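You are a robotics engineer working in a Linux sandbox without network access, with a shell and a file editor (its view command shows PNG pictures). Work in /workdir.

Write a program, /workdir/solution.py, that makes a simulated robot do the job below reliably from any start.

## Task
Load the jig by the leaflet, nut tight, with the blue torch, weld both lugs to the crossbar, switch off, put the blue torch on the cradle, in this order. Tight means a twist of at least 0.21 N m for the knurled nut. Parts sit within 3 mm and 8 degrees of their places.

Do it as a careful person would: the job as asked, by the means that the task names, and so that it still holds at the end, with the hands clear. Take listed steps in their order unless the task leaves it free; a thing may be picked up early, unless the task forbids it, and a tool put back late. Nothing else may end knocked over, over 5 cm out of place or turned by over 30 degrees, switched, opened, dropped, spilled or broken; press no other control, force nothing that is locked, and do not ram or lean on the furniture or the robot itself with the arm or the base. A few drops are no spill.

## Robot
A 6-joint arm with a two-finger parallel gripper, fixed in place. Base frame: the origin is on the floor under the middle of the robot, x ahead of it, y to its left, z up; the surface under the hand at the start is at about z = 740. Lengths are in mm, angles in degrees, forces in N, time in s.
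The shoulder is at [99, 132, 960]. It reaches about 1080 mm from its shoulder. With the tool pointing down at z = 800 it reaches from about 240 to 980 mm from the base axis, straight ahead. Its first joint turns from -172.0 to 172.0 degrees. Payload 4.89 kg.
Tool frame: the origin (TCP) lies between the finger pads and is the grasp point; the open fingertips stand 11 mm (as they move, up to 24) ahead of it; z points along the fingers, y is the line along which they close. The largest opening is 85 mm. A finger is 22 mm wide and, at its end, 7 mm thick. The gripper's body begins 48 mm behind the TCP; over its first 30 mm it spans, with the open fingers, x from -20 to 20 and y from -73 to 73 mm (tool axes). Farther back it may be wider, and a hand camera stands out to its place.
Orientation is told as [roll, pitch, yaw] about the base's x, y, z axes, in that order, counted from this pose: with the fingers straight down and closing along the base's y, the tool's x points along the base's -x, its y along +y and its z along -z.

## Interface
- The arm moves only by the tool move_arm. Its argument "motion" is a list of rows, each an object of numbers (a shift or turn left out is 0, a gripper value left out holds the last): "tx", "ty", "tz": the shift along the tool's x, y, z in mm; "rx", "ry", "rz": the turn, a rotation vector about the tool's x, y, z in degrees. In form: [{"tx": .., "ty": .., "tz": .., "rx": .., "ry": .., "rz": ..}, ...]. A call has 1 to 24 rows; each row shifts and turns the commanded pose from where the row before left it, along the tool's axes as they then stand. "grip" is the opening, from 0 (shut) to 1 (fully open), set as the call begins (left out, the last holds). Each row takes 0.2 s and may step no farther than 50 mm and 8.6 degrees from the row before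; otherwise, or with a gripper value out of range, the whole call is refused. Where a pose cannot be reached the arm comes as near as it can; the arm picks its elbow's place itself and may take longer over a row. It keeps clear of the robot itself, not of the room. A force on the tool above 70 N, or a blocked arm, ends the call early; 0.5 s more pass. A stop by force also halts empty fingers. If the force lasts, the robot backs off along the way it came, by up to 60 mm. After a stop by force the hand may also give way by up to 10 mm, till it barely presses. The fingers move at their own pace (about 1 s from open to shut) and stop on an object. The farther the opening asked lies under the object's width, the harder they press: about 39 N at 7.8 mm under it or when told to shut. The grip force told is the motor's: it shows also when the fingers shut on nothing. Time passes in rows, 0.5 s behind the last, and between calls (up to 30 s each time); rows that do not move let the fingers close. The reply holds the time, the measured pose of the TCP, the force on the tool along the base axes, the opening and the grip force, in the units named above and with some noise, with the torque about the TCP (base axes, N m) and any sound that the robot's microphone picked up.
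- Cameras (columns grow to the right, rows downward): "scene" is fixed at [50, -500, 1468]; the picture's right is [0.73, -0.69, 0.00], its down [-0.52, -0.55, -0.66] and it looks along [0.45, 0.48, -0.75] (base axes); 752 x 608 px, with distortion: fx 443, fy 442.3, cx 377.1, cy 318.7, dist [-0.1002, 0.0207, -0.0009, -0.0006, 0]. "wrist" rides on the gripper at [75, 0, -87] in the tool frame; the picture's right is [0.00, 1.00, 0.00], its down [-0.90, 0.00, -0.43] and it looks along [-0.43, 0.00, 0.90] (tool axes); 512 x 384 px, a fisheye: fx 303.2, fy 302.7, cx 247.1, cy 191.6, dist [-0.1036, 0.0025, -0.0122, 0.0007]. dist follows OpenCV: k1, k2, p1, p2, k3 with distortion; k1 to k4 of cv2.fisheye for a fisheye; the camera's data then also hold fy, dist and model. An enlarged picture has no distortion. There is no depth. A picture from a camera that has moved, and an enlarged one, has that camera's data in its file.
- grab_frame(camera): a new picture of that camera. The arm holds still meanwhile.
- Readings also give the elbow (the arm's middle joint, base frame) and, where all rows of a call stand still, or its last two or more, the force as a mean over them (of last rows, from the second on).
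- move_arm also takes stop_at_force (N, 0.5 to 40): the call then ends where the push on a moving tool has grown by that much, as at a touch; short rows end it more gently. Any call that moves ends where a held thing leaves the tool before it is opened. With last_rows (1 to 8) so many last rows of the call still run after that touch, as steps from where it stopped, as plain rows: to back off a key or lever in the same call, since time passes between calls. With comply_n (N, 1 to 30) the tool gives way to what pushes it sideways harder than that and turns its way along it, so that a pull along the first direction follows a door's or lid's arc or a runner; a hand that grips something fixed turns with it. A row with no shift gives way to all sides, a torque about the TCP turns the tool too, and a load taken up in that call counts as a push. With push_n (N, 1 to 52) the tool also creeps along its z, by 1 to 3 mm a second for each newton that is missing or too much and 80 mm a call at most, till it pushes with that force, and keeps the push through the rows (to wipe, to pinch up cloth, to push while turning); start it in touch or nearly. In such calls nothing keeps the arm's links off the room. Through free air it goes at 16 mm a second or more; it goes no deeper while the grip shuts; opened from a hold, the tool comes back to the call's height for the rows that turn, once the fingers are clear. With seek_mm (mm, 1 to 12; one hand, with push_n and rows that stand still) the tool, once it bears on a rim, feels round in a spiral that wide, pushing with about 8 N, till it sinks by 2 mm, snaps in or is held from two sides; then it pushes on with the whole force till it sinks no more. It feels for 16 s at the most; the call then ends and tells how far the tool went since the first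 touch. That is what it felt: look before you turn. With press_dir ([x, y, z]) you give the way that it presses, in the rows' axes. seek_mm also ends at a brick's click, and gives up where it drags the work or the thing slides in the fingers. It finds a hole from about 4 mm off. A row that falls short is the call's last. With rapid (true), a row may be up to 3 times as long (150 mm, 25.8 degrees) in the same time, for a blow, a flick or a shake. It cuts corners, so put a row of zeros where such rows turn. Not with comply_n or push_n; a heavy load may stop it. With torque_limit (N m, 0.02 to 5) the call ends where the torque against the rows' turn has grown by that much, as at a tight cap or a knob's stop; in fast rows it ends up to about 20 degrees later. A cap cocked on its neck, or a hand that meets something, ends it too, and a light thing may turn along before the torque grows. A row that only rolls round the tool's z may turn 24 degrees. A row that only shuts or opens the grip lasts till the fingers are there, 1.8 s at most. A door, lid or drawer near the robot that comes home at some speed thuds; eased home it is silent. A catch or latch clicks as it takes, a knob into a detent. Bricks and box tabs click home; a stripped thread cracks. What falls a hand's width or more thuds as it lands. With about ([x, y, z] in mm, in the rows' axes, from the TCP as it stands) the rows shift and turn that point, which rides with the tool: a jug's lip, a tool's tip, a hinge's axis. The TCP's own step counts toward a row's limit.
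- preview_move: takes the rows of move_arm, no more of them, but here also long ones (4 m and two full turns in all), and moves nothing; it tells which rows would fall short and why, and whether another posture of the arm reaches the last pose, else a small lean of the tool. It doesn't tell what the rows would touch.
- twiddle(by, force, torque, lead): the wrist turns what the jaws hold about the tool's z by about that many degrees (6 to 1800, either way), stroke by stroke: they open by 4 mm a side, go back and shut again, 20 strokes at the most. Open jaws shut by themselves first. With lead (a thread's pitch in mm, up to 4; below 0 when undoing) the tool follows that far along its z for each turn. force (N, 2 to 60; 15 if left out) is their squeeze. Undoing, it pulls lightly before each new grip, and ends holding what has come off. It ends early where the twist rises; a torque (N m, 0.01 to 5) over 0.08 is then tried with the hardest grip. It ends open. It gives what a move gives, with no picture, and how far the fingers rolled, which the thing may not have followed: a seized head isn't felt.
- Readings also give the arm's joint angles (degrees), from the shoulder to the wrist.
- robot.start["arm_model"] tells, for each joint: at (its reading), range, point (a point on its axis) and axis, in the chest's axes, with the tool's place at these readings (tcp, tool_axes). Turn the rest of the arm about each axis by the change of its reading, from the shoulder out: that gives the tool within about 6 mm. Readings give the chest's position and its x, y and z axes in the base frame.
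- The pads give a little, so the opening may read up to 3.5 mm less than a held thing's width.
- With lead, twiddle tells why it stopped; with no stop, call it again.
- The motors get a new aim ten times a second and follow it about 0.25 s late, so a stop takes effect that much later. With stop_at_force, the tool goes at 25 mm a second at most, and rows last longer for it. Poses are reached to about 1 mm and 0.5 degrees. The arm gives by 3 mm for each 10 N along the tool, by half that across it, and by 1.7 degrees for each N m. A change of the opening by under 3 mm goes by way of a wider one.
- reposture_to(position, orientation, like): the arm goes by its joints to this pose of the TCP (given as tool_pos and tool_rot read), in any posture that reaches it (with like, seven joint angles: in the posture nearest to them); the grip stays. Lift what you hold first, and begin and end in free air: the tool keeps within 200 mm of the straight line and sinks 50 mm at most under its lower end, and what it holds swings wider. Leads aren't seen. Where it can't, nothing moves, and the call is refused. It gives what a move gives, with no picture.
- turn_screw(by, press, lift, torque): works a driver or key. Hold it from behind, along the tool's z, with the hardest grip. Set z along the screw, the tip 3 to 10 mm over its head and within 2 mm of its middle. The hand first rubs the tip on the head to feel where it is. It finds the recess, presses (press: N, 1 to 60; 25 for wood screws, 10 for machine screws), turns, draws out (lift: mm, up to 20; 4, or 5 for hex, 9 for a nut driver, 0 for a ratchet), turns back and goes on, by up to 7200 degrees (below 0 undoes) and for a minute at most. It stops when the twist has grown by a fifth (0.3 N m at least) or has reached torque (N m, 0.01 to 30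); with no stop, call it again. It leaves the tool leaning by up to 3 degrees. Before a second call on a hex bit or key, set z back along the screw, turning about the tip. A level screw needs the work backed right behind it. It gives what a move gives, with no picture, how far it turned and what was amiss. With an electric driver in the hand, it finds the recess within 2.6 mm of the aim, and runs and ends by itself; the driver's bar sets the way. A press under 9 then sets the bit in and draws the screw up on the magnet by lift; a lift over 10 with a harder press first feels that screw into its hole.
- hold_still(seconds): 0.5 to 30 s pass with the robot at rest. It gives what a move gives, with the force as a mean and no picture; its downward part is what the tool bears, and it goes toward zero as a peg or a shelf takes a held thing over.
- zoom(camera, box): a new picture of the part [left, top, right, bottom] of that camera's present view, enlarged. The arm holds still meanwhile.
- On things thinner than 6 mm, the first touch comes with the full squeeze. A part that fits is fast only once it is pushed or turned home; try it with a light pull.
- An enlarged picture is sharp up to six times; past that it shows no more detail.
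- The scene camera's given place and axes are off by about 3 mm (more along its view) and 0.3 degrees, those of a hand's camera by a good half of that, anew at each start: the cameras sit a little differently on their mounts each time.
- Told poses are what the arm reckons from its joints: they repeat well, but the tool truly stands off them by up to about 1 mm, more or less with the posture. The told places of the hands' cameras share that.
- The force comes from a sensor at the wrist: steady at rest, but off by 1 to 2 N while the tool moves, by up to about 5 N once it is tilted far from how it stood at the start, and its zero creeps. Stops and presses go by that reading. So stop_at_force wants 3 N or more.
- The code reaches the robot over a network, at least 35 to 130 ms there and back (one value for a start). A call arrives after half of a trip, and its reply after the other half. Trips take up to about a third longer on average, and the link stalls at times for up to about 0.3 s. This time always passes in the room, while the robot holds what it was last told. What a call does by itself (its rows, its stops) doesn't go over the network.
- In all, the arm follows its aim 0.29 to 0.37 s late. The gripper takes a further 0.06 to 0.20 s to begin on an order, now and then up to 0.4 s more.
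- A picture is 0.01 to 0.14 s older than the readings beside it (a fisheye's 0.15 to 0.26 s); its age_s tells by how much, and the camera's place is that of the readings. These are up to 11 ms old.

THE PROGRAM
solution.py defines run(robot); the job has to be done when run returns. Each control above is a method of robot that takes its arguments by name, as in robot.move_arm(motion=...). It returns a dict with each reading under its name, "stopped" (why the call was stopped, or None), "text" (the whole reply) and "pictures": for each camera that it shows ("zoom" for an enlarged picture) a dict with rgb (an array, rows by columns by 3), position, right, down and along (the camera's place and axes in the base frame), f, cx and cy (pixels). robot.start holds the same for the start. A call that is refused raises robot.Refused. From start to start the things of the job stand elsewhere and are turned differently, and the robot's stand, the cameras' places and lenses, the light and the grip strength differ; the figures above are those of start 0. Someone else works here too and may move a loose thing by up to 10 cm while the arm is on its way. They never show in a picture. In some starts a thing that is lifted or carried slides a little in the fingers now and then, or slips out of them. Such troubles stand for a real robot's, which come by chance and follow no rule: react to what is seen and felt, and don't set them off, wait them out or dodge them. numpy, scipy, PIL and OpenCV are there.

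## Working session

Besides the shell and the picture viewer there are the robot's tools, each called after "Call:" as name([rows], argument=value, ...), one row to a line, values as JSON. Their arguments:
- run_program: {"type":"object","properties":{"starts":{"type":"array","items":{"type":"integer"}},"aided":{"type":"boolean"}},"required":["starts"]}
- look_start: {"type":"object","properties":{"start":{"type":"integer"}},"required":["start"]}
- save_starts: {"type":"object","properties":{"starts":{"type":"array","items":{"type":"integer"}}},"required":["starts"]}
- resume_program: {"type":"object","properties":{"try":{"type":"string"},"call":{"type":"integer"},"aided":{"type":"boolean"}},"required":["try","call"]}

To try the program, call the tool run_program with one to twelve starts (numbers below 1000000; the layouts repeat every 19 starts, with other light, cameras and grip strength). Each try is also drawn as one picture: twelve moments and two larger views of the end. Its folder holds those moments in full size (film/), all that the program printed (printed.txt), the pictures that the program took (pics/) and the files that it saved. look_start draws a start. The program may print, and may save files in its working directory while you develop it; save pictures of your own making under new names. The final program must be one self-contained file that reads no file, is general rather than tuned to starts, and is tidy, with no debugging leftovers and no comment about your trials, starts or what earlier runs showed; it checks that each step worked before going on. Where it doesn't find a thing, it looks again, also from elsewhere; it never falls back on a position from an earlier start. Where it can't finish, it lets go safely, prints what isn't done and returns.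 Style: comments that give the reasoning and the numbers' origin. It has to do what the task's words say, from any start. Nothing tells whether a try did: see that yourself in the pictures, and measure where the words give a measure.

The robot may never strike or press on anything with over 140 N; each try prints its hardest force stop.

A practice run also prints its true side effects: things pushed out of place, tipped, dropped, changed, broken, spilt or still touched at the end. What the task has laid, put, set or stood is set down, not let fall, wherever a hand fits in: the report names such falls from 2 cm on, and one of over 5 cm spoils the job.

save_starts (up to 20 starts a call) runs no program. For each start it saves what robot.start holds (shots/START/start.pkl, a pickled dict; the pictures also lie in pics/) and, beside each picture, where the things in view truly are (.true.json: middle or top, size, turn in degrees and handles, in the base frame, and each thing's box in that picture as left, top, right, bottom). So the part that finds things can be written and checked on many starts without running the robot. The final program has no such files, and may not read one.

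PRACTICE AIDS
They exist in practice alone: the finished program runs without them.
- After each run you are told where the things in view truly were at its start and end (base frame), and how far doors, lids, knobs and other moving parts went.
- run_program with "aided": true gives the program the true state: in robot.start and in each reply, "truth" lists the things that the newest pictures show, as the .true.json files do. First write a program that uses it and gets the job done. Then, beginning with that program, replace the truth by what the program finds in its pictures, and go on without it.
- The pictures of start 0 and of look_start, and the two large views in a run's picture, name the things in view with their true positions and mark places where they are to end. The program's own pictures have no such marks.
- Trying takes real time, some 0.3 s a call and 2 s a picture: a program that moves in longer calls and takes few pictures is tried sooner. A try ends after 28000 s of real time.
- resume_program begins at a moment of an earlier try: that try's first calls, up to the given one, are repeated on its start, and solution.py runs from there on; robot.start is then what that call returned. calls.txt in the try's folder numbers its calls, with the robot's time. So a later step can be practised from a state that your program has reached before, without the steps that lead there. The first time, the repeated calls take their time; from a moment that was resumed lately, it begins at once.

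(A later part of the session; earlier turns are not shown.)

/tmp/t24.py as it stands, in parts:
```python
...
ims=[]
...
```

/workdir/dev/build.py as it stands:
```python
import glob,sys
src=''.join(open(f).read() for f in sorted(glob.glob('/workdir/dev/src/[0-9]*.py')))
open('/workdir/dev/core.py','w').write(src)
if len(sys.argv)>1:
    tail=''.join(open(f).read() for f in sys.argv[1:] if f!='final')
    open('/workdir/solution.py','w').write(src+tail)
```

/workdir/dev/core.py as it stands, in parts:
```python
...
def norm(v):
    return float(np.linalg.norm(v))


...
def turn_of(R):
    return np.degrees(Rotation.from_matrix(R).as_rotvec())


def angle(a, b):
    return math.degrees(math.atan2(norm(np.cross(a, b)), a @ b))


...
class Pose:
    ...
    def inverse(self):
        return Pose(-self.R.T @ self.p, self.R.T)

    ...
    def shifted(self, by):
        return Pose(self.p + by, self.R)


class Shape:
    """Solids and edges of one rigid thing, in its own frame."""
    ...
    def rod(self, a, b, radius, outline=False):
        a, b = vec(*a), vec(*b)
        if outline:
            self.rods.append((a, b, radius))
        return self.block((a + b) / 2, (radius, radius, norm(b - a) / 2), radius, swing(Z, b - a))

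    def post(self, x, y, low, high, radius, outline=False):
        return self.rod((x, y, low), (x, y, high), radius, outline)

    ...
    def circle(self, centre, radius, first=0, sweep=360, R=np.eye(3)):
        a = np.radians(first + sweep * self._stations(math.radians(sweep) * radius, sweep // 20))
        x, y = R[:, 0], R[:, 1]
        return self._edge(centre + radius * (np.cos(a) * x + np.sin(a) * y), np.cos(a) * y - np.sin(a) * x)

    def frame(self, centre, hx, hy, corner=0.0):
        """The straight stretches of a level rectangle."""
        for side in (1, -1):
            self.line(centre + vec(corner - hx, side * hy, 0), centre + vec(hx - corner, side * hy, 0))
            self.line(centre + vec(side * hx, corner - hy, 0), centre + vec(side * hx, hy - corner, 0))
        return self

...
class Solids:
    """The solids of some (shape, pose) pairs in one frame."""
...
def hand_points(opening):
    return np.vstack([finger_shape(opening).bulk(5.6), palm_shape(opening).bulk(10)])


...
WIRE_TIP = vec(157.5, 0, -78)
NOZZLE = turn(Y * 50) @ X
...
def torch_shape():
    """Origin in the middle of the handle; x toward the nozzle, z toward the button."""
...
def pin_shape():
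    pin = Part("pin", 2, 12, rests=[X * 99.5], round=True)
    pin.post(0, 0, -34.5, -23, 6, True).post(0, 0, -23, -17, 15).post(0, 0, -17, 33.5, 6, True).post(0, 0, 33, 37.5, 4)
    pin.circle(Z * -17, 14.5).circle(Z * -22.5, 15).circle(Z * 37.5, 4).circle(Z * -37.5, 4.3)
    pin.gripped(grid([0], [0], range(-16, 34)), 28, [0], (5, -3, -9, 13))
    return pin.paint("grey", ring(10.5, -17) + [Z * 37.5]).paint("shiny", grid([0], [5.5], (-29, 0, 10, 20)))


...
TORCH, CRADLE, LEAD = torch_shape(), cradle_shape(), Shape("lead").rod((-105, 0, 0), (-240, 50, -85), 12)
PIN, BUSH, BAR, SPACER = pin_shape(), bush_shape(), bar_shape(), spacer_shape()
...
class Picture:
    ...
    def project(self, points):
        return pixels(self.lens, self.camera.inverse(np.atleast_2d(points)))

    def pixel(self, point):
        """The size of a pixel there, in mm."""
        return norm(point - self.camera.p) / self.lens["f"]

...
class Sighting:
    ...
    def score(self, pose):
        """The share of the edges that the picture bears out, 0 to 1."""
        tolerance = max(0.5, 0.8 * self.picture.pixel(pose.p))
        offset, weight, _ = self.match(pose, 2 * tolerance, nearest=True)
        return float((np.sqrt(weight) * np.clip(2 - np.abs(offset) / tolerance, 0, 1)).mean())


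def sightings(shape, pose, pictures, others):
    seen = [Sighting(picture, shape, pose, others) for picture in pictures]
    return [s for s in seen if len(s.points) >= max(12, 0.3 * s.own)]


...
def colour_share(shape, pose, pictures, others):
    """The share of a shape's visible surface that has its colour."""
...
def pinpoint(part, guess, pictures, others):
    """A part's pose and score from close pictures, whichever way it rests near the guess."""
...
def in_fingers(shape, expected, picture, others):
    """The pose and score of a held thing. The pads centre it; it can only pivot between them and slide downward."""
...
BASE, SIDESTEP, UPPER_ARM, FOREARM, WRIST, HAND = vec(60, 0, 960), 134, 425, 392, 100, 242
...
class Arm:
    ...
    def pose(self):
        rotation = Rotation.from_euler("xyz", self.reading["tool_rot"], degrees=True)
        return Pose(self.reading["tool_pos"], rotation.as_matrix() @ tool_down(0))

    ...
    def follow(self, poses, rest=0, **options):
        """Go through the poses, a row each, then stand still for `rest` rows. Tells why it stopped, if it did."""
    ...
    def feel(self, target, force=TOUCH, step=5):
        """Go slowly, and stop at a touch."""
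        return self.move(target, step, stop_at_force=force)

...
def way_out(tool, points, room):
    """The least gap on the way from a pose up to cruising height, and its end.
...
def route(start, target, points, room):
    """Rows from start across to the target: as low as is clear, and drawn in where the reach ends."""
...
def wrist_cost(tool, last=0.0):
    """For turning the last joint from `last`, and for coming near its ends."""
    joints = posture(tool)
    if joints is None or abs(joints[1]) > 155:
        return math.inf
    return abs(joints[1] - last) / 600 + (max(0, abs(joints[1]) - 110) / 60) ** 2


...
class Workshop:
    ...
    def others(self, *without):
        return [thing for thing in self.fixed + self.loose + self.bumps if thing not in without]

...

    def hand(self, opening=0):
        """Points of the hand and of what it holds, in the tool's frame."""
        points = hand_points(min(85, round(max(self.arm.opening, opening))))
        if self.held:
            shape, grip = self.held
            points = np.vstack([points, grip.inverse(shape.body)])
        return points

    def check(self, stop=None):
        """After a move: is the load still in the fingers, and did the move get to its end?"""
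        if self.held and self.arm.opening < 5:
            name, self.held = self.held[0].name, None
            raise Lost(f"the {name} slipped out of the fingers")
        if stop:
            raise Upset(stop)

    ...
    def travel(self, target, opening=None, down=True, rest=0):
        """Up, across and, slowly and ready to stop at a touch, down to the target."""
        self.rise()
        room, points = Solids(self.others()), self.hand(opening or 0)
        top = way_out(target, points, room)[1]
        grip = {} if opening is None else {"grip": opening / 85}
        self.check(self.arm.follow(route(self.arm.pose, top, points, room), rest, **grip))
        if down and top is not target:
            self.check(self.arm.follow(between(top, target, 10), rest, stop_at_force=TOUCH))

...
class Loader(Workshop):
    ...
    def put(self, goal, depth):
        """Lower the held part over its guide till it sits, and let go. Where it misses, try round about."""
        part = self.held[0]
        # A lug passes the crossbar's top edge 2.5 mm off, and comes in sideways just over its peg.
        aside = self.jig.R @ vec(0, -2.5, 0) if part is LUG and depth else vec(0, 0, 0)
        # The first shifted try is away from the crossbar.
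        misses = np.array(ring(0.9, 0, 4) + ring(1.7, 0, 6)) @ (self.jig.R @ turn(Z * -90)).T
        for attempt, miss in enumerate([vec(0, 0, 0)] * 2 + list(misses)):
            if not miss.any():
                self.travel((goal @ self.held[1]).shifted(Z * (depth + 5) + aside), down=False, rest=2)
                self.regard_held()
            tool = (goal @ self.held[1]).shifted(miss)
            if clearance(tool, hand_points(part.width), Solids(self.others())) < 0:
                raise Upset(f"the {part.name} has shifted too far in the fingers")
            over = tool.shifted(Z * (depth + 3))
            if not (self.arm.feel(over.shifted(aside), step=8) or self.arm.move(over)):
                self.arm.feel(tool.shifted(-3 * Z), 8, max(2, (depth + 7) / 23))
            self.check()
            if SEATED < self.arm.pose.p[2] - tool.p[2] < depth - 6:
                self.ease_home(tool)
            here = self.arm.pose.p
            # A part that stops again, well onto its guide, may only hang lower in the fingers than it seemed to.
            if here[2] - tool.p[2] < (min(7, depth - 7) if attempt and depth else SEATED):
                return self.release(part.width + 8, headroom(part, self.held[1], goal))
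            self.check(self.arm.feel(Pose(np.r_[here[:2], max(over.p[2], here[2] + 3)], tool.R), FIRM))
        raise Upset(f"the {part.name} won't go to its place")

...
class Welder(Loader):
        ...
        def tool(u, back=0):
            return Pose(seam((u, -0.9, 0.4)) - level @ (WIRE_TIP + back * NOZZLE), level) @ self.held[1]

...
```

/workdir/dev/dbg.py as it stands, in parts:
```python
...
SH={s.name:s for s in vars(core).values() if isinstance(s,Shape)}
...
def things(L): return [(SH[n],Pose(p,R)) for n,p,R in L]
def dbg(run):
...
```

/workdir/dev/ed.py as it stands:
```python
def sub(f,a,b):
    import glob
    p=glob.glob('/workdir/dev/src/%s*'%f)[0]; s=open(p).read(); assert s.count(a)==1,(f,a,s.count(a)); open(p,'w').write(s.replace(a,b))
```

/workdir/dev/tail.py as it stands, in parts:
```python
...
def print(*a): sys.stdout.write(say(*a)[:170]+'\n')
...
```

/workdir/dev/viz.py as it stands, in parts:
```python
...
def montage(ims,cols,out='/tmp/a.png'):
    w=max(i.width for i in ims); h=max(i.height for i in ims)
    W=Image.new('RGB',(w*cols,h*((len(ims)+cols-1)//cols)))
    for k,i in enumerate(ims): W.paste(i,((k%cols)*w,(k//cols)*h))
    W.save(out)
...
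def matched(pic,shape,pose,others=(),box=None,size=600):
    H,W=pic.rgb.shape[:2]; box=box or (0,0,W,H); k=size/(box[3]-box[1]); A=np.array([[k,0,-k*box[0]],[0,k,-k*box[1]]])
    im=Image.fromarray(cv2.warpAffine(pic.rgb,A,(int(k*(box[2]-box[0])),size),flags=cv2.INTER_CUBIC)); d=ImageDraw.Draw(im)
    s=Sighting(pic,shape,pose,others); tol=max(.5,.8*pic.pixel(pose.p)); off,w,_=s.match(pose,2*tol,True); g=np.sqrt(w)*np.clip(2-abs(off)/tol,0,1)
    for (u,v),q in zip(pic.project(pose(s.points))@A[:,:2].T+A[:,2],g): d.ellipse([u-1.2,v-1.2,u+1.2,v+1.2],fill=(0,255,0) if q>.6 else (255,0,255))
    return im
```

```bash
cd /workdir; sed -n 164,192p runs/015_start36/log.txt | cut -c1-260; ls runs/015_start36 runs/015_start36/film
```

```text
  #139 t259 move 6  J[-45.1 -476.6  87.5] rot[ 0.1  14.5 -149.9] F[-0.6 1.1 -0.7] T[-0.16, -0.09, -0.07] op27.4 g26  
[139 t259] DROP spacer up 51
  #140 t260 move 1 {'grip': 0.45} J[-45.1 -476.6  87.5] rot[ 0.1  14.5 -149.9] F[-0.9 0.7 0.2] T[-0.11, -0.11, -0.06] op38.9 g0  
  #141 t262 move 3 {'stop_at_force': 15} J[-44.9 -476.6 113.4] rot[ 0.1  14.5 -149.9] F[-0.2 1.4 -0.2] T[-0.17, -0.03, -0.07] op38.9 g0  
  #142 t265 move 12 {'grip': 1.0} J[180.4 -205.8 130.2] rot[-0.2 -35.0 -120.0] F[-0.9 -1.1 -3.4] T[-0.08, 0.08, 0.05] op85.1 g0  
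  #143 zoom z42
  #144 t267 move 6 {'grip': 1.0} J[305.4 -172.7 129.9] rot[ 0.2 -35.0 -120.3] F[0.0 -1.3 -3.4] T[-0.08, 0.17, -0.01] op85.1 g0  
  #145 zoom z43
[145 t267] exam spacer [255.4 -241.4  -6.3] tilt 0 0.94
[145 t267] plan spacer c0.7 lean 0>0 op44 [0.0 0.0 17.4] to [45.0 -43.3 10.0]
  #146 t272 move 19 {'grip': 0.52} J[255.3 -209.4  99.8] rot[0.1  0.2 150.1] F[-0.4 0.0 -0.1] T[0.01, -0.05, -0.01] op44.4 g0  
  #147 t276 move 10 {'stop_at_force': 6} J[255.3 -240.5  35.4] rot[0.1 -0.3 150.1] F[-0.3 -0.2 -0.3] T[0.03, -0.04, 0.0] op44.4 g0  
  #148 zoom z44
  #149 t278 move 1  J[255.0 -241.5  34.2] rot[0.6  0.1 150.1] F[-0.3 0.4 -0.8] T[-0.07, -0.06, -0.02] op44.4 g0  
  #150 t279 move 6 {'stop_at_force': 6} J[255.3 -241.5  10.8] rot[0.6 -0.4 149.6] F[0.2 0.0 0.7] T[-0.03, 0.03, 0.0] op44.4 g0  
  #151 t281 move 1 {'grip': 0.0} J[256.3 -242.1  11.1] rot[0.6 -0.4 149.6] F[0.0 -0.1 -0.4] T[0.03, 0.01, 0.01] op28.1 g25  
  #152 t283 move 6 {'stop_at_force': 15} J[255.4 -241.3  34.6] rot[0.6 -0.4 150.1] F[-0.4 0.9 -1.9] T[-0.16, -0.06, -0.01] op28.1 g26  
  #153 t286 move 7  J[254.2 -241.0 104.2] rot[0.9 -0.1 150.1] F[-0.3 0.7 -2.0] T[-0.12, -0.04, -0.01] op28.1 g26  
[153 t286] DROP spacer up 70
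  #154 t287 move 1 {'grip': 0.45} J[254.2 -241.0 104.6] rot[0.9 -0.1 150.1] F[-0.7 0.3 -0.7] T[-0.06, -0.11, -0.01] op38.5 g0  ['heard: thud']
  #155 t288 move 1 {'stop_at_force': 15} J[252.7 -238.7 112.3] rot[0.9 -0.1 150.1] F[-0.8 0.2 -0.6] T[-0.04, -0.13, 0.0] op38.5 g0  
  #156 t293 move 15 {'grip': 1.0} J[-58.0 -356.7 144.3] rot[0.0 -5.1 150.2] F[-0.3 0.0 -0.1] T[-0.01, -0.04, -0.02] op85.1 g0  
  #157 zoom z45
  #158 t295 move 6 {'grip': 1.0} J[-23.7 -480.7 144.2] rot[-0.1 -4.6 149.8] F[-0.1 0.2 -0.8] T[-0.01, -0.01, -0.02] op85.1 g0  
  #159 zoom z46
[159 t295] exam lug [-24.8 -418.9  6.4] tilt 0 0.89
[159 t295] plan lug c0.2 lean 0>0 op60 [-9.0 0.0 16.1] to [-45.0 -43.6 24.0]
  #160 t299 move 13 {'grip': 0.71} J[-24.4 -410.3  99.4] rot[-0.1  -0.1 -141.8] F[-0.4 -0.2 0.0] T[0.01, -0.05, 0.0] op60.3 g0  
  #161 t302 move 9 {'stop_at_force': 6} J[-23.6 -409.8  39.1] rot[-0.1  -0.1 -141.8] F[0.3 0.9 0.0] T[-0.16, 0.04, 0.0] op60.3 g0  
runs/015_start36:
calls.txt
dbg.pkl
film
film.png
log.txt
pics
printed.txt
solution.py

runs/015_start36/film:
00_0s.png
01_29s.png
02_70s.png
03_92s.png
04_120s.png
05_144s.png
06_182s.png
07_215s.png
08_267s.png
09_333s.png
10_391s.png
11_479s.png
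```

```bash
cd /workdir; grep -n "plan bush" runs/015_start22/log.txt | head; awk '/plan bush/{f++} f==1' runs/015_start22/log.txt | head -40 | cut -c1-220; grep -h "lean" runs/01[1345]_*/log.txt runs/016_*/log.txt | grep -o "plan [a-z]* c[0-9.]* lean [0-9]*>[0-9]*" | awk '{split($5,a,">"); k=$2" "int(a[1]/10)*10">"int(a[2]/10)*10; n[k]++} END{for(k in n) print k,n[k]}' | sort | tr '\n' ';'
```

```text
94:[79 t159] plan bush c2.9 lean 36>52 op35 [-17.8  0.0 11.6] to [-85.0 -0.0 31.0]
200:[168 t356] plan bush c0.0 lean 0>0 op35 [0.0 0.0 22.4] to [-85.0 -0.0 31.0]
229:[192 t400] plan bush c0.0 lean 0>0 op35 [0.0 0.0 22.4] to [85.0 0.0 31.0]
[79 t159] plan bush c2.9 lean 36>52 op35 [-17.8  0.0 11.6] to [-85.0 -0.0 31.0]
  #80 t170 move 14 {'grip': 0.41} J[-105.9 339.6 105.0] rot[0.4 36.2 -46.5] F[2.0 1.5 0.5] T[-0.13, 0.22, 0.33] op35.5 g0  
  #81 t174 move 9 {'stop_at_force': 6} J[-105.5 340.2  38.0] rot[0.1 36.8 -46.2] F[2.3 1.8 0.3] T[-0.16, 0.28, 0.37] op35.5 g0  
  #82 zoom z29
  #83 t175 move 1  J[-106.1 339.2  37.0] rot[-0.4 37.0 -47.0] F[2.2 1.4 0.3] T[-0.11, 0.27, 0.33] op35.5 g0  
  #84 t177 move 7 {'stop_at_force': 6} J[-105.3 340.0  12.2] rot[-0.2 36.4 -46.3] F[2.1 1.5 0.3] T[-0.12, 0.27, 0.33] op35.5 g0  
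  #85 t178 move 1 {'grip': 0.0} J[-105.2 339.9  12.4] rot[-0.2 36.4 -46.3] F[1.8 1.2 0.7] T[-0.09, 0.25, 0.29] op18.8 g40  
  #86 t180 move 7 {'stop_at_force': 15} J[-105.3 340.2  38.1] rot[0.2 36.7 -46.6] F[2.2 1.4 -0.2] T[-0.15, 0.26, 0.32] op18.8 g40  
  #87 t184 move 8 {'stop_at_force': 15} J[-105.9 339.6 116.9] rot[0.2 36.7 -46.7] F[2.1 1.6 -0.6] T[-0.15, 0.28, 0.32] op18.8 g40  
  #88 t189 move 17  J[-93.6 12.6 124.7] rot[-0.1 -52.3 -59.5] F[-2.3 -0.2 -0.7] T[-0.05, -0.22, 0.27] op18.8 g40  
  #89 zoom z30
[89 t189] hand bush [-0.6 0.1 0.8] [-0.0 -0.0 0.0] 0.80
  #90 t192 move 4 {'stop_at_force': 6} J[-103.1  4.8 101.3] rot[0.5 -52.6 -60.4] F[-1.9 -1.1 -1.0] T[-0.02, -0.19, 0.3] op18.8 g40  
  #91 t193 move 1  J[-103.1  5.0 101.2] rot[0.5 -52.6 -60.4] F[-2.2 -0.9 -0.5] T[0.03, -0.19, 0.32] op18.8 g40  
  #92 t198 move 23 {'stop_at_force': 8} J[-103.6  5.2  55.8] rot[-0.3 -52.4 -59.3] F[-2.4 0.0 -0.8] T[-0.07, -0.2, 0.25] op18.8 g40  
  #93 t199 move 10 {'stop_at_force': 16, 'comply_n': 2.5} J[-103.4  4.9  54.4] rot[-0.3 -52.4 -59.3] F[-2.6 -0.4 -0.4] T[0.0, -0.21, 0.29] op18.8 g40  
  #94 t200 move 10 {'stop_at_force': 16, 'comply_n': 2.5} J[-103.4  5.1  53.5] rot[-0.3 -52.4 -59.3] F[-1.9 -0.1 -0.8] T[-0.08, -0.17, 0.22] op18.8 g39  
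[94 t200] ease left 10.6
  #95 t203 move 10 {'stop_at_force': 15} J[-103.4  5.2 100.9] rot[-0.1 -52.0 -60.0] F[-2.2 0.2 -0.8] T[-0.1, -0.22, 0.21] op18.8 g40  
  #96 t205 move 3 {'stop_at_force': 15} J[-102.8  5.2 125.2] rot[-0.1 -52.1 -60.0] F[-2.1 -0.8 -0.9] T[-0.04, -0.22, 0.26] op18.8 g40  
  #97 t206 move 3  J[-96.3 12.4 126.4] rot[0.5 -52.7 -60.0] F[-2.2 -0.5 -0.3] T[-0.02, -0.19, 0.26] op18.8 g40  
  #98 zoom z31
[98 t206] hand bush [-0.2 0.0 0.3] [0.0 0.0 -0.0] 0.80
  #99 t210 move 4 {'stop_at_force': 6} J[-103.8  5.0 100.6] rot[0.7 -52.1 -60.6] F[-1.9 0.1 -0.9] T[-0.07, -0.19, 0.2] op18.8 g40  
  #100 t210 move 1  J[-104.1  5.2 100.3] rot[-0.3 -52.4 -59.3] F[-2.2 -0.8 -0.7] T[-0.01, -0.2, 0.27] op18.8 g40  
  #101 t216 move 23 {'stop_at_force': 8} J[-103.4  5.2  58.1] rot[-0.3 -52.4 -59.3] F[-2.4 -0.8 -0.8] T[-0.01, -0.24, 0.33] op18.8 g40  
  #102 t217 move 12 {'stop_at_force': 16, 'comply_n': 2.5} J[-103.4  5.5  56.8] rot[-0.3 -52.4 -59.3] F[-2.0 -0.3 -0.8] T[-0.06, -0.21, 0.28] op18.8 g40  
  #103 t218 move 11 {'stop_at_force': 16, 'comply_n': 2.5} J[-103.6  5.3  55.6] rot[-0.3 -52.4 -59.3] F[-1.9 -0.6 -0.5] T[-0.03, -0.19, 0.25] op18.8 g40  
  #104 t219 move 10 {'stop_at_force': 16, 'comply_n': 2.5} J[-103.3  5.2  54.4] rot[-0.3 -52.4 -59.3] F[-2.4 -0.5 -0.4] T[0.0, -0.19, 0.26] op18.8 g40  
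[104 t219] ease left 11.5
  #105 t222 move 10 {'stop_at_force': 15} J[-103.0  5.2 100.8] rot[0.7 -52.1 -60.6] F[-2.3 -0.7 -0.7] T[-0.01, -0.21, 0.26] op18.8 g40  
  #106 t222 move 1 {'stop_at_force': 6} J[-104.3  3.7 101.3] rot[0.5 -52.6 -59.9] F[-2.0 -0.5 -1.0] T[-0.07, -0.23, 0.25] op18.8 g39  
  #107 t223 move 1  J[-104.2  3.6 100.1] rot[-0.3 -52.4 -59.8] F[-2.3 -0.6 -0.7] T[-0.02, -0.22, 0.27] op18.8 g40  
  #108 t229 move 23 {'stop_at_force': 8} J[-103.8  4.1  60.2] rot[0.1 -52.1 -59.6] F[0.0 -0.8 0.1] T[0.04, -0.22, 0.26] op18.8 g40  
  #109 t230 move 13 {'stop_at_force': 16, 'comply_n': 2.5} J[-103.8  4.1  60.2] rot[0.1 -52.1 -59.6] F[-0.1 -0.4 -0.3] T[-0.04, -0.24, 0.24] op18.8 g40  
[109 t230] ease left 17.3
  #110 t232 move 9 {'stop_at_force': 15} J[-103.9  4.3 100.6] rot[0.5 -52.6 -60.5] F[-2.1 -0.7 -0.7] T[0.0, -0.21, 0.26] op18.8 g40  
  #111 t233 move 1 {'stop_at_force': 6} J[-103.3  4.9 101.4] rot[0.7 -52.1 -60.1] F[-2.2 -0.3 -0.8] T[-0.07, -0.22, 0.26] op18.8 g40  
  #112 t234 move 1  J[-103.1  5.2 100.0] rot[-0.3 -52.5 -59.3] F[-2.5 -0.6 -1.1] T[-0.06, -0.26, 0.3] op18.8 g40  
  #113 t240 move 23 {'stop_at_force': 8} J[-103.4  4.5  54.6] rot[-0.2 -52.4 -59.8] F[-2.0 -0.8 -1.2] T[-0.06, -0.21, 0.28] op18.8 g40  
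bush 0>0 87;bush 10>0 1;bush 30>50 4;bush 30>60 5;bush 40>40 2;bush 50>30 3;crossbar 0>0 11;crossbar 0>10 6;crossbar 10>0 17;crossbar 10>10 17;lug 0>0 37;lug 0>10 21;lug 10>0 5;lug 10>10 3;lug 20>0 1;nut 0>0 46;nut 10>0 3;nut 10>10 1;nut 10>30 3;nut 20>0 1;nut 20>20 2;pin 0>0 107;pin 40>50 1;pin 50>40 4;pin 60>30 1;spacer 0>0 80;spacer 10>10 2;spacer 20>0 5;strap 0>0 45;
```

```bash
cd /workdir; cat > /tmp/e1.py <<'EOF'
import sys; sys.path.insert(0,'dev')
from ed import sub
sub('7','''    def hand(self, opening=0):
        """Points of the hand and of what it holds, in the tool's frame."""
        points = hand_points(min(85, round(max(self.arm.opening, opening))))
        if self.held:
            shape, grip = self.held
            points = np.vstack([points, grip.inverse(shape.body)])
        return points
''','''    def hand(self, *openings):
        """Points of the hand at these openings, or as it is, and of what it holds, in the tool's frame."""
        points = [hand_points(width) for width in {min(85, round(w)) for w in openings or [self.arm.opening]}]
        if self.held:
            shape, grip = self.held
            points.append(grip.inverse(shape.body))
        return np.vstack(points)
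''')
sub('7','''        room, points = Solids(self.others()), self.hand(opening or 0)
        top = way_out(target, points, room)[1]
        grip = {} if opening is None else {"grip": opening / 85}
        self.check(self.arm.follow(route(self.arm.pose, top, points, room), rest, **grip))
''','''        openings, grip = [self.arm.opening], {}
        if opening is not None:
            openings, grip = openings + [opening], {"grip": opening / 85}
        room = Solids(self.others())
        top = way_out(target, self.hand(openings[-1]), room)[1]
        self.check(self.arm.follow(route(self.arm.pose, top, self.hand(*openings), room), rest, **grip))
''')
sub('7','''                self.arm.feel(tool.shifted(-3 * Z), 8, max(2, (depth + 7) / 23))
''','''                stop = self.arm.feel(tool.shifted(-3 * Z), 8, max(2, (depth + 7) / 23))
                if not stop and norm(self.arm.pose.p - tool.p) > 5:
                    self.check(f"the arm falls short of the {part.name}'s place")
''')
sub('6','''    """For turning the last joint from `last`, and for coming near its ends."""
''','''    """For turning the last joint from `last`, for coming near its ends, and for folding the arm up tightly."""
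''')
sub('6','''    return abs(joints[1] - last) / 600 + (max(0, abs(joints[1]) - 110) / 60) ** 2
''','''    folded = max(0, 310 - norm((joints[2][0] - BASE)[:2]))
    return abs(joints[1] - last) / 600 + (max(0, abs(joints[1]) - 110) / 60) ** 2 + (folded / 25) ** 2
''')
sub('2','''    pin.circle(Z * -17, 14.5).circle(Z * -22.5, 15).circle(Z * 37.5, 4).circle(Z * -37.5, 4.3)
''','''    pin.circle(Z * -17, 14.5).circle(Z * -22.5, 15).circle(Z * 37.5, 4).circle(Z * -37.5, 4.3)
''')
EOF
python3 /tmp/e1.py; cat /tmp/t22.py; cat /tmp/t24.py; cat dev/viz.py
```

```text
import sys; sys.path.insert(0,'/workdir/dev')
from dbg import *
import time
cv2.setNumThreads(1)
for f in sorted(glob.glob('/workdir/runs/01[0-3]_*/dbg.pkl')):
    run=f.split('/')[-2]
    if run.startswith('012'): continue
    D=dbg(run)
    for e in D['pics']:
        if e['tag']!='hand': continue
        g,o=Pose(*e['guess']),Pose(*e['pose'])
        if norm(g.p-o.p)<2 and norm(turn_of(o.R@g.R.T))<1.2 and e['shape'] not in('lug','crossbar'): continue
        pic=e['load']()[0]; t=time.time()
        q,s=in_fingers(SH[e['shape']],g,pic,things(e['others']))
        d=lambda r:np.r_[pic.tool.R.T@(r.p-g.p),(pic.tool.R.T@turn_of(r.R@g.R.T))[1]].round(1)
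        if norm(q.p-o.p)>.3 or norm(g.p-o.p)>2: print(run,e['n'],e['shape'],d(o),d(q),'%.2f %.1fs'%(s,time.time()-t),flush=True)
import sys; sys.path.insert(0,'/workdir/dev')
from dbg import *
ims=[]
for a in sys.argv[1:]:
    r,n=a.split(':'); ims+=show(r if '_' in r else '014_start'+r,[int(n)],size=380)
montage(ims,4)
from core import *
from PIL import Image, ImageDraw
def overlay(pic,items,others=(),crop=None,size=512,text=''):
    """items: list of (shape,pose); crop: (centre point, half mm)"""
    H,W=pic.rgb.shape[:2]; box=(0,0,W,H)
    if crop is not None:
        c=pic.project(crop[0])[0]; h=crop[1]*pic.lens['f']/norm(np.array(crop[0])-pic.camera.p); box=(c[0]-h,c[1]-h,c[0]+h,c[1]+h)
    k=size/(box[2]-box[0]); A=np.array([[k,0,-k*box[0]],[0,k,-k*box[1]]])
    im=Image.fromarray(cv2.warpAffine(pic.rgb,A,(size,int(k*(box[3]-box[1])+.5)),flags=cv2.INTER_CUBIC)); d=ImageDraw.Draw(im)
    for shape,pose in items:
        s=Sighting(pic,shape,pose,others)
        if len(s.points):
            for u,v in pic.project(pose(s.points))@A[:,:2].T+A[:,2]: d.rectangle([u-.5,v-.5,u+.5,v+.5],fill=(0,255,0))
    d.text((2,2),text,fill='yellow'); return im
def montage(ims,cols,out='/tmp/a.png'):
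    w=max(i.width for i in ims); h=max(i.height for i in ims)
    W=Image.new('RGB',(w*cols,h*((len(ims)+cols-1)//cols)))
    for k,i in enumerate(ims): W.paste(i,((k%cols)*w,(k//cols)*h))
    W.save(out)
def rect(pic,pose,hx,hy,z=0,res=.4,grid=10):
    x,y=np.meshgrid(np.arange(-hx,hx+1e-6,res),np.arange(hy,-hy-1e-6,-res)); P=pose(np.c_[x.ravel(),y.ravel(),np.full(x.size,z)])
    uv=pic.project(P).reshape(*x.shape,2).astype(np.float32)
    im=Image.fromarray(cv2.remap(pic.rgb,uv[...,0],uv[...,1],cv2.INTER_CUBIC)); d=ImageDraw.Draw(im)
    if grid:
        for gx in range(-int(hx//grid)*grid,int(hx)+1,grid):
            for gy in range(-int(hy//grid)*grid,int(hy)+1,grid):
                u,v=(gx+hx)/res,(hy-gy)/res; big=gx%(5*grid)==0 and gy%(5*grid)==0
                d.rectangle([u-big,v-big,u+big,v+big],fill=(255,255,0) if gx or gy else (255,0,0))
    return im
def matched(pic,shape,pose,others=(),box=None,size=600):
    H,W=pic.rgb.shape[:2]; box=box or (0,0,W,H); k=size/(box[3]-box[1]); A=np.array([[k,0,-k*box[0]],[0,k,-k*box[1]]])
    im=Image.fromarray(cv2.warpAffine(pic.rgb,A,(int(k*(box[2]-box[0])),size),flags=cv2.INTER_CUBIC)); d=ImageDraw.Draw(im)
    s=Sighting(pic,shape,pose,others); tol=max(.5,.8*pic.pixel(pose.p)); off,w,_=s.match(pose,2*tol,True); g=np.sqrt(w)*np.clip(2-abs(off)/tol,0,1)
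    for (u,v),q in zip(pic.project(pose(s.points))@A[:,:2].T+A[:,2],g): d.ellipse([u-1.2,v-1.2,u+1.2,v+1.2],fill=(0,255,0) if q>.6 else (255,0,255))
    return im
```

```bash
cd /workdir; export OMP_NUM_THREADS=1; python3 dev/build.py; grep -n "hand pin" runs/015_start33/log.txt; python3 /tmp/t24.py 015_start33:90 015_start33:97; cat > /tmp/t30.py <<'EOF'
import sys; sys.path.insert(0,'/workdir/dev')
from dbg import *
D=dbg('015_start33'); ims=[]
for e in D['pics']:
    if e['tag']=='hand' and e['shape']=='pin':
        p=e['load']()[0]; ims+=[matched(p,PIN,Pose(*e['guess']),things(e['others']),size=450),matched(p,PIN,Pose(*e['pose']),things(e['others']),size=450)]
montage(ims[:6],3)
EOF
python3 /tmp/t30.py
```

```text
48:[42 t93] hand pin [-0.3 -0.1 -0.3] [0.3 0.4 -0.0] 0.94
82:[70 t200] hand pin [-0.2 0.0 0.3] [0.0 0.2 0.1] 0.71
105:[90 t248] hand pin [-0.9 -0.0 3.6] [-0.0 -6.8 0.0] 0.79
113:[97 t263] hand pin [-0.5 0.0 0.6] [-0.0 0.0 0.0] 0.84
182:[162 t360] hand pin [-0.7 0.0 -0.0] [-0.1 0.2 0.0] 0.94
```

View /tmp/a.png

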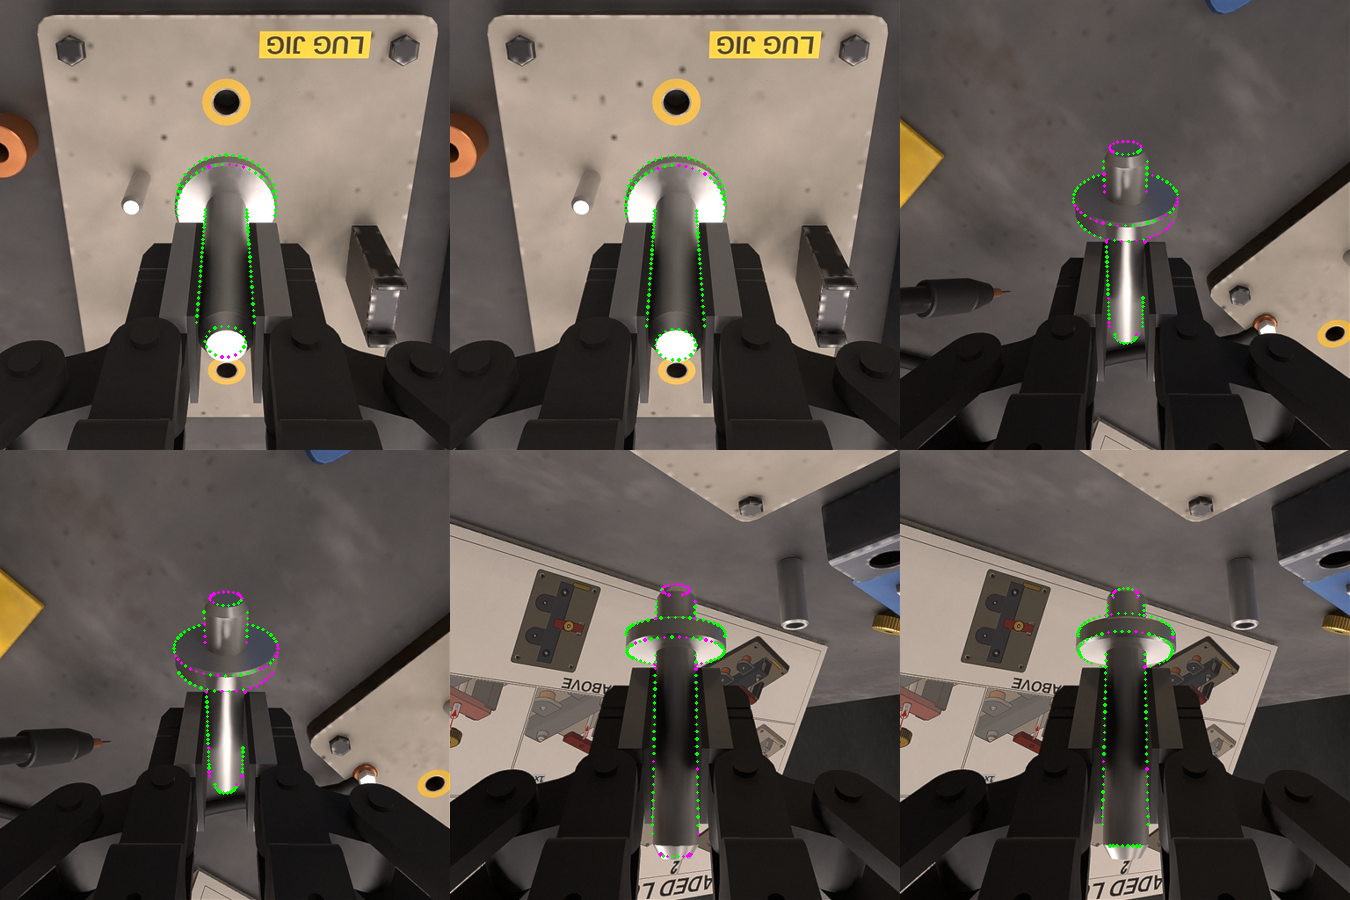

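```bash
cd /workdir; export OMP_NUM_THREADS=1; python3 - <<'EOF'
import sys; sys.path.insert(0,'dev')
from ed import sub
sub('2','''    pin.circle(Z * -17, 14.5).circle(Z * -22.5, 15).circle(Z * 37.5, 4).circle(Z * -37.5, 4.3)
''','''    for z, radius in ((-37.5, 4.3), (-34.5, 6), (-22.5, 15), (-17, 14.5), (33.5, 6), (37.5, 4)):
        pin.circle(Z * z, radius)
''')
EOF
python3 dev/build.py; cat > /tmp/t31.py <<'EOF'
import sys; sys.path.insert(0,'/workdir/dev')
from dbg import *
cv2.setNumThreads(1)
S=[];E=[]
for f in sorted(glob.glob('/workdir/runs/01[3-6]_*/dbg.pkl')):
    run=f.split('/')[-2]; D=dbg(run)
    for e in D['pics']:
        if e['shape']!='pin': continue
        if e['tag']=='hand':
            g,o=Pose(*e['guess']),Pose(*e['pose']); pic=e['load']()[0]
            q,s=in_fingers(PIN,g,pic,things(e['others'])); S.append(s)
            d=lambda r:np.r_[pic.tool.R.T@(r.p-g.p),(pic.tool.R.T@turn_of(r.R@g.R.T))[1]].round(1)
            if norm(q.p-o.p)>.4 or norm(g.p-o.p)>2: print(run,e['n'],d(o),d(q),'%.2f'%s,flush=True)
        if e['tag']=='exam' and len(E)<25:
            q,s=pinpoint(PIN,Pose(*e['guess']),e['load'](),things(e['others'])); E.append((round(s,2),round(norm(q.p-e['pose'][0]),1)))
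print(np.round(sorted(S),2)); print(E)
EOF
python3 /tmp/t31.py
```

```text
013_start48 42 [ 1.8 -0.  16.7 -1. ] [ 0.3 -0.1 19.8  0.4] 0.88
014_start49 128 [ 1.1  0.   1.3 -0.1] [ 1.2  0.   0.9 -0.1] 0.69
015_start33 90 [-0.9 -0.   3.6 -6.8] [-0.1 -0.   0.2 -0. ] 0.70
[0.64 0.66 0.69 0.69 0.7  0.73 0.74 0.84 0.84 0.85 0.86 0.87 0.88 0.88
 0.88 0.88 0.88 0.89 0.89 0.89 0.89 0.89 0.89 0.89 0.89 0.89 0.89 0.9
 0.9  0.9  0.9  0.9  0.9  0.9  0.9  0.91 0.91 0.91 0.91 0.91 0.91 0.91
 0.91 0.92 0.92 0.92 0.92 0.92 0.92 0.93 0.93 0.93 0.93 0.93 0.94 0.94
 0.95 0.95 0.95 0.95 0.95 0.96 0.96 0.96 0.97]
[(0.84, 0.1), (0.68, 0.1), (0.82, 0.1), (0.52, 0.0), (0.91, 0.2), (0.57, 0.0), (0.89, 0.0), (0.68, 0.0), (0.82, 0.1), (0.75, 0.0), (0.61, 0.1), (0.63, 0.0), (0.89, 0.1), (0.66, 0.1), (0.9, 0.1), (0.8, 0.1), (0.59, 0.0), (0.87, 0.1), (0.72, 0.0), (0.84, 0.1), (0.73, 0.1), (0.87, 0.1), (0.5, 0.1), (0.49, 29.7), (0.2, 0.3)]
```

```bash
cd /workdir; export OMP_NUM_THREADS=1; cat > /tmp/t32.py <<'EOF'
import sys; sys.path.insert(0,'/workdir/dev')
from dbg import *
cv2.setNumThreads(1)
R=collections.defaultdict(list)
for f in sorted(glob.glob('/workdir/runs/01[1356]_*/dbg.pkl')):
    run=f.split('/')[-2]; D=dbg(run)
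    for e in D['pics']:
        if e['tag']=='exam':
            P=SH[e['shape']]; pics=e['load'](); o=things(e['others']); pose=Pose(*e['pose'])
            seen=sightings(P,pose,pics,o)
            s=np.average([x.score(pose) for x in seen],weights=[len(x.points) for x in seen]) if seen else 0
            R[P.name].append((round(s*min(1,.3+colour_share(P,pose,pics,o)),2),round(s,2),round(colour_share(P,pose,pics,o),2),run[:3]+run[9:],e['n'],round(angle(pose.axis,Z))))
for k,v in R.items(): print(k,len(v),'median',np.median([x[0] for x in v]),*['%.2f(%.2f,%.2f)%s:%d/%d'%x for x in sorted(v)[:9]])
EOF
python3 /tmp/t32.py
```

```text
pin 97 median 0.76 0.52(0.52,0.84)01344:55/0 0.56(0.56,1.00)01152:56/98 0.57(0.57,0.82)01623:45/0 0.57(0.57,1.00)01345:55/0 0.58(0.58,1.00)01526:55/0 0.59(0.59,1.00)01152:60/98 0.59(0.59,1.00)01351:55/0 0.60(0.60,0.82)01154:55/0 0.60(0.60,0.95)01348:32/0
bush 90 median 0.84 0.12(0.12,0.89)01638:70/0 0.19(0.19,1.00)01519:102/0 0.50(0.50,1.00)01347:32/10 0.65(0.65,1.00)01138:133/87 0.71(0.71,0.84)01638:56/0 0.73(0.73,0.84)01344:103/0 0.73(0.73,1.00)01360:79/89 0.73(0.73,1.00)01522:79/89 0.74(0.74,0.84)01537:70/0
crossbar 46 median 0.88 0.68(0.68,1.00)01154:127/0 0.70(0.70,1.00)01347:155/0 0.74(0.74,1.00)01138:157/0 0.76(0.76,1.00)01632:85/0 0.78(0.78,1.00)01140:126/0 0.79(0.79,1.00)01153:130/0 0.79(0.79,1.00)01628:100/0 0.80(0.80,1.00)01640:85/0 0.81(0.81,1.00)01152:152/0
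spacer 78 median 0.96 0.82(0.82,0.96)01138:181/0 0.83(0.83,0.92)01152:200/0 0.83(0.90,0.62)01347:179/0 0.86(0.86,0.96)01152:176/0 0.91(0.91,0.92)01526:151/0 0.91(0.91,0.96)01155:151/0 0.91(0.91,0.96)01535:151/0 0.92(0.92,0.96)01522:240/0 0.93(0.93,0.92)01522:268/0
lug 60 median 0.89 0.18(0.18,0.75)01520:193/0 0.82(0.82,1.00)01344:199/0 0.83(0.83,1.00)01138:276/0 0.83(0.83,1.00)01344:223/0 0.86(0.86,1.00)01143:248/0 0.86(0.86,1.00)01351:251/0 0.86(0.86,1.00)01520:179/0 0.87(0.87,1.00)01143:224/0 0.87(0.87,1.00)01154:199/0
strap 43 median 0.96 0.87(0.87,1.00)01138:300/0 0.88(0.88,1.00)01351:275/0 0.88(0.88,1.00)01358:247/0 0.89(0.89,1.00)01638:88/0 0.90(0.90,0.92)01522:351/0 0.90(0.90,1.00)01153:250/0 0.90(0.90,1.00)01531:248/0 0.91(0.91,0.96)01655:99/0 0.91(0.91,1.00)01140:246/0
nut 44 median 0.88 0.72(0.72,0.96)01638:102/50 0.75(0.90,0.54)01535:241/0 0.80(0.80,0.92)01623:113/0 0.80(0.80,0.96)01138:325/49 0.81(0.81,0.96)01155:305/0 0.81(0.84,0.67)01156:273/0 0.82(0.92,0.58)01628:128/0 0.83(0.83,0.92)01344:271/0 0.83(0.83,0.92)01349:272/0
```

```bash
cd /workdir; export OMP_NUM_THREADS=1; cat > /tmp/t33.py <<'EOF'
import sys; sys.path.insert(0,'/workdir/dev')
from dbg import *
ims=[]
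for a in sys.argv[1:]:
    r,n=a.split(':'); D=dbg(r)
    for e in D['pics']:
        if e['n']==int(n):
            for p in e['load']():
                c=p.project(e['pose'][0])[0]; h=(SH[e['shape']].radius+8)/p.pixel(e['pose'][0])
                ims.append(matched(p,SH[e['shape']],Pose(*e['pose']),things(e['others']),box=(c[0]-h,c[1]-h,c[0]+h,c[1]+h),size=380))
montage(ims,4)
EOF
python3 /tmp/t33.py 013_start44:55 016_start23:45 011_start52:56 013_start48:32
```

```text
(no output)
```

View /tmp/a.png

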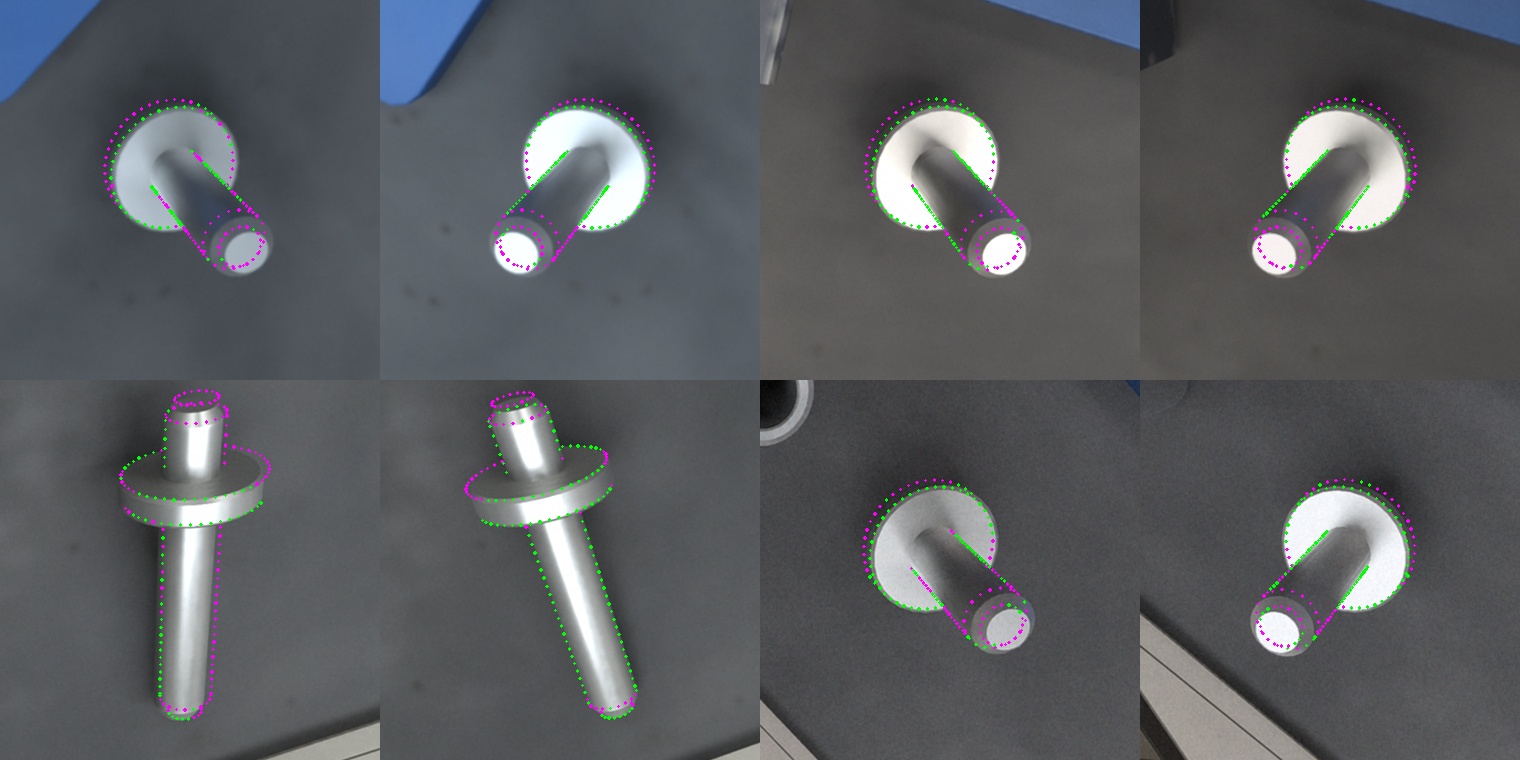

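```bash
cd /workdir; export OMP_NUM_THREADS=1; python3 - <<'EOF'
import sys; sys.path.insert(0,'dev')
from ed import sub
sub('2','''    pin.post(0, 0, -34.5, -23, 6, True).post(0, 0, -23, -17, 15).post(0, 0, -17, 33.5, 6, True).post(0, 0, 33, 37.5, 4)
''','''    pin.post(0, 0, -34.5, -23, 6, True).post(0, 0, -23, -17, 15).post(0, 0, -17, 33.5, 6, True)
    pin.post(0, 0, -37.5, -34.5, 5.6).post(0, 0, 33.5, 37.5, 4)
''')
sub('2','''TORCH, CRADLE, LEAD = torch_shape(), cradle_shape(), Shape("lead").rod((-105, 0, 0), (-240, 50, -85), 12)
''','''TORCH, CRADLE, LEAD = torch_shape(), cradle_shape(), lead_shape()
''')
sub('2','''def cradle_shape():
''','''def lead_shape():
    """The torch's cable, and a margin round its neck: a light touch there would roll the torch in its cradle."""
    bend = WIRE_TIP - 92 * NOZZLE
    return Shape("lead").rod((-105, 0, 0), (-240, 50, -85), 12).rod((70, 0, 0), bend, 11).rod(bend, WIRE_TIP, 12)


def cradle_shape():
''')
EOF
python3 dev/build.py; cat > /tmp/t34.py <<'EOF'
import sys; sys.path.insert(0,'/workdir/dev')
from dbg import *
cv2.setNumThreads(1)
E=[]
for f in sorted(glob.glob('/workdir/runs/01[13]_*/dbg.pkl')):
    run=f.split('/')[-2]; D=dbg(run)
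    for e in D['pics']:
        if e['shape']=='pin' and e['tag']=='exam':
            q,s=pinpoint(PIN,Pose(*e['guess']),e['load'](),things(e['others'])); E.append('%.2f/%.1f/z%.1f'%(s,norm((q.p-e['pose'][0])[:2]),q.p[2]))
print(*sorted(E))
EOF
python3 /tmp/t34.py; python3 dev/build.py dev/tail.py; cat /tmp/t9.py
```

```text
0.58/0.1/z752.4 0.59/0.1/z752.3 0.63/0.0/z752.0 0.64/0.1/z752.2 0.70/0.1/z752.1 0.71/0.1/z752.1 0.76/0.1/z777.5 0.80/0.0/z793.5 0.80/0.0/z793.8 0.81/0.0/z792.6 0.81/0.1/z777.5 0.82/0.0/z792.4 0.82/0.0/z793.7 0.82/0.1/z777.5 0.82/0.2/z777.5 0.83/0.4/z777.5 0.83/0.4/z777.5 0.83/1.0/z777.4 0.84/0.0/z792.7 0.84/0.0/z792.9 0.84/0.0/z793.1 0.84/0.0/z793.8 0.84/0.1/z777.5 0.84/0.1/z777.5 0.85/0.1/z777.5 0.85/0.1/z777.5 0.86/0.0/z793.5 0.86/0.2/z777.5 0.87/0.0/z792.0 0.87/0.0/z792.7 0.87/0.2/z777.5 0.87/0.3/z777.5 0.87/0.3/z777.5 0.88/0.0/z793.3 0.89/0.0/z790.0 0.89/0.0/z793.5 0.89/0.1/z777.5 0.89/0.2/z777.5 0.90/0.0/z789.2 0.90/0.0/z789.7 0.91/0.0/z789.6 0.91/0.0/z789.9 0.91/0.4/z777.5 0.92/0.0/z788.9
import sys; sys.path.insert(0,'/workdir/dev')
from viz import *; from data import *
import core,time
cv2.setNumThreads(1)
for s in map(int,sys.argv[1:]):
    S,M,jig=pictures(s); pics=[x['P'] for x in S[4:14]]
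    T=[(getattr(core,NAMES[t['name']]),truth_pose(t),t) for t in M['things'].values() if t['name'] in NAMES]
    t0=time.time()
    ov=Overview(pics,jig((75,0,0)),(305,700),jig.R)
    out=['start %d'%s]
    fx=find_fixtures(ov,jig)
    if len(fx)<6: out.append('FIX %s'%[a.name for a,b in fx])
    decoys=Solids([(Shape().block((-112,40,0),(10,28,40)),jig),(Shape().block((0,0,-90),(75,36,40)),fx[-1][1])])
    got=find_parts(ov,{p:p.count for p in (BAR,STRAP,LUG,NUT,SPACER,PIN,BUSH)},[],fx,lambda p,q:p in (NUT,SPACER) and decoys.distance(q.p)[0]<0)
    t1=time.time()
    for sh,q in got:
        d=min(norm(q.p-b.p) for a,b,c in T if a is sh)
        if d>8: out.append('FP %s %s/%d'%(sh.name[:3],jig.inverse(q.p).astype(int),angle(q.axis,Z)))
    for a,b,t in T:
        if isinstance(a,Part) and not any(sh is a and norm(q.p-b.p)<8 for sh,q in got): out.append('MISS %s %s'%(a.name,jig.inverse(b.p).astype(int)))
    for k in range(14,len(S),2):
        tag=S[k]['tag']; c=np.array(eval(tag[tag.index('['):])); part=getattr(core,NAMES[tag[6:tag.index('[')-1]])
        t=[t for a,b,t in T if a is part and norm(b.p-c)<1][0]
        i=min((i for i in range(len(got)) if got[i][0] is part),key=lambda i:norm(got[i][1].p-c),default=None)
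        if i is None or norm(got[i][1].p-c)>30: continue
        q,sc=pinpoint(part,got[i][1],[S[k]['P'],S[k+1]['P']],fx+got[:i]+got[i+1:])
        out.append('%s %.2f %s %d/%d'%(part.name[:3],sc,(q.p-c).round(1),angle(q.axis,Z),t['tilt']) if sc<.75 or t['tilt'] or norm(q.p-c)>2 else '.')
        if sc>.4: got[i]=(part,q)
    got=[(p,squared(p,q)) for p,q in got]
    pickle.dump(([(a.name,b.p,b.R) for a,b in fx],[(a.name,b.p,b.R) for a,b in got]),open('/tmp/w%d.pkl'%s,'wb'))
    print(*out,'|',round(t1-t0),round(time.time()-t1),flush=True)
```

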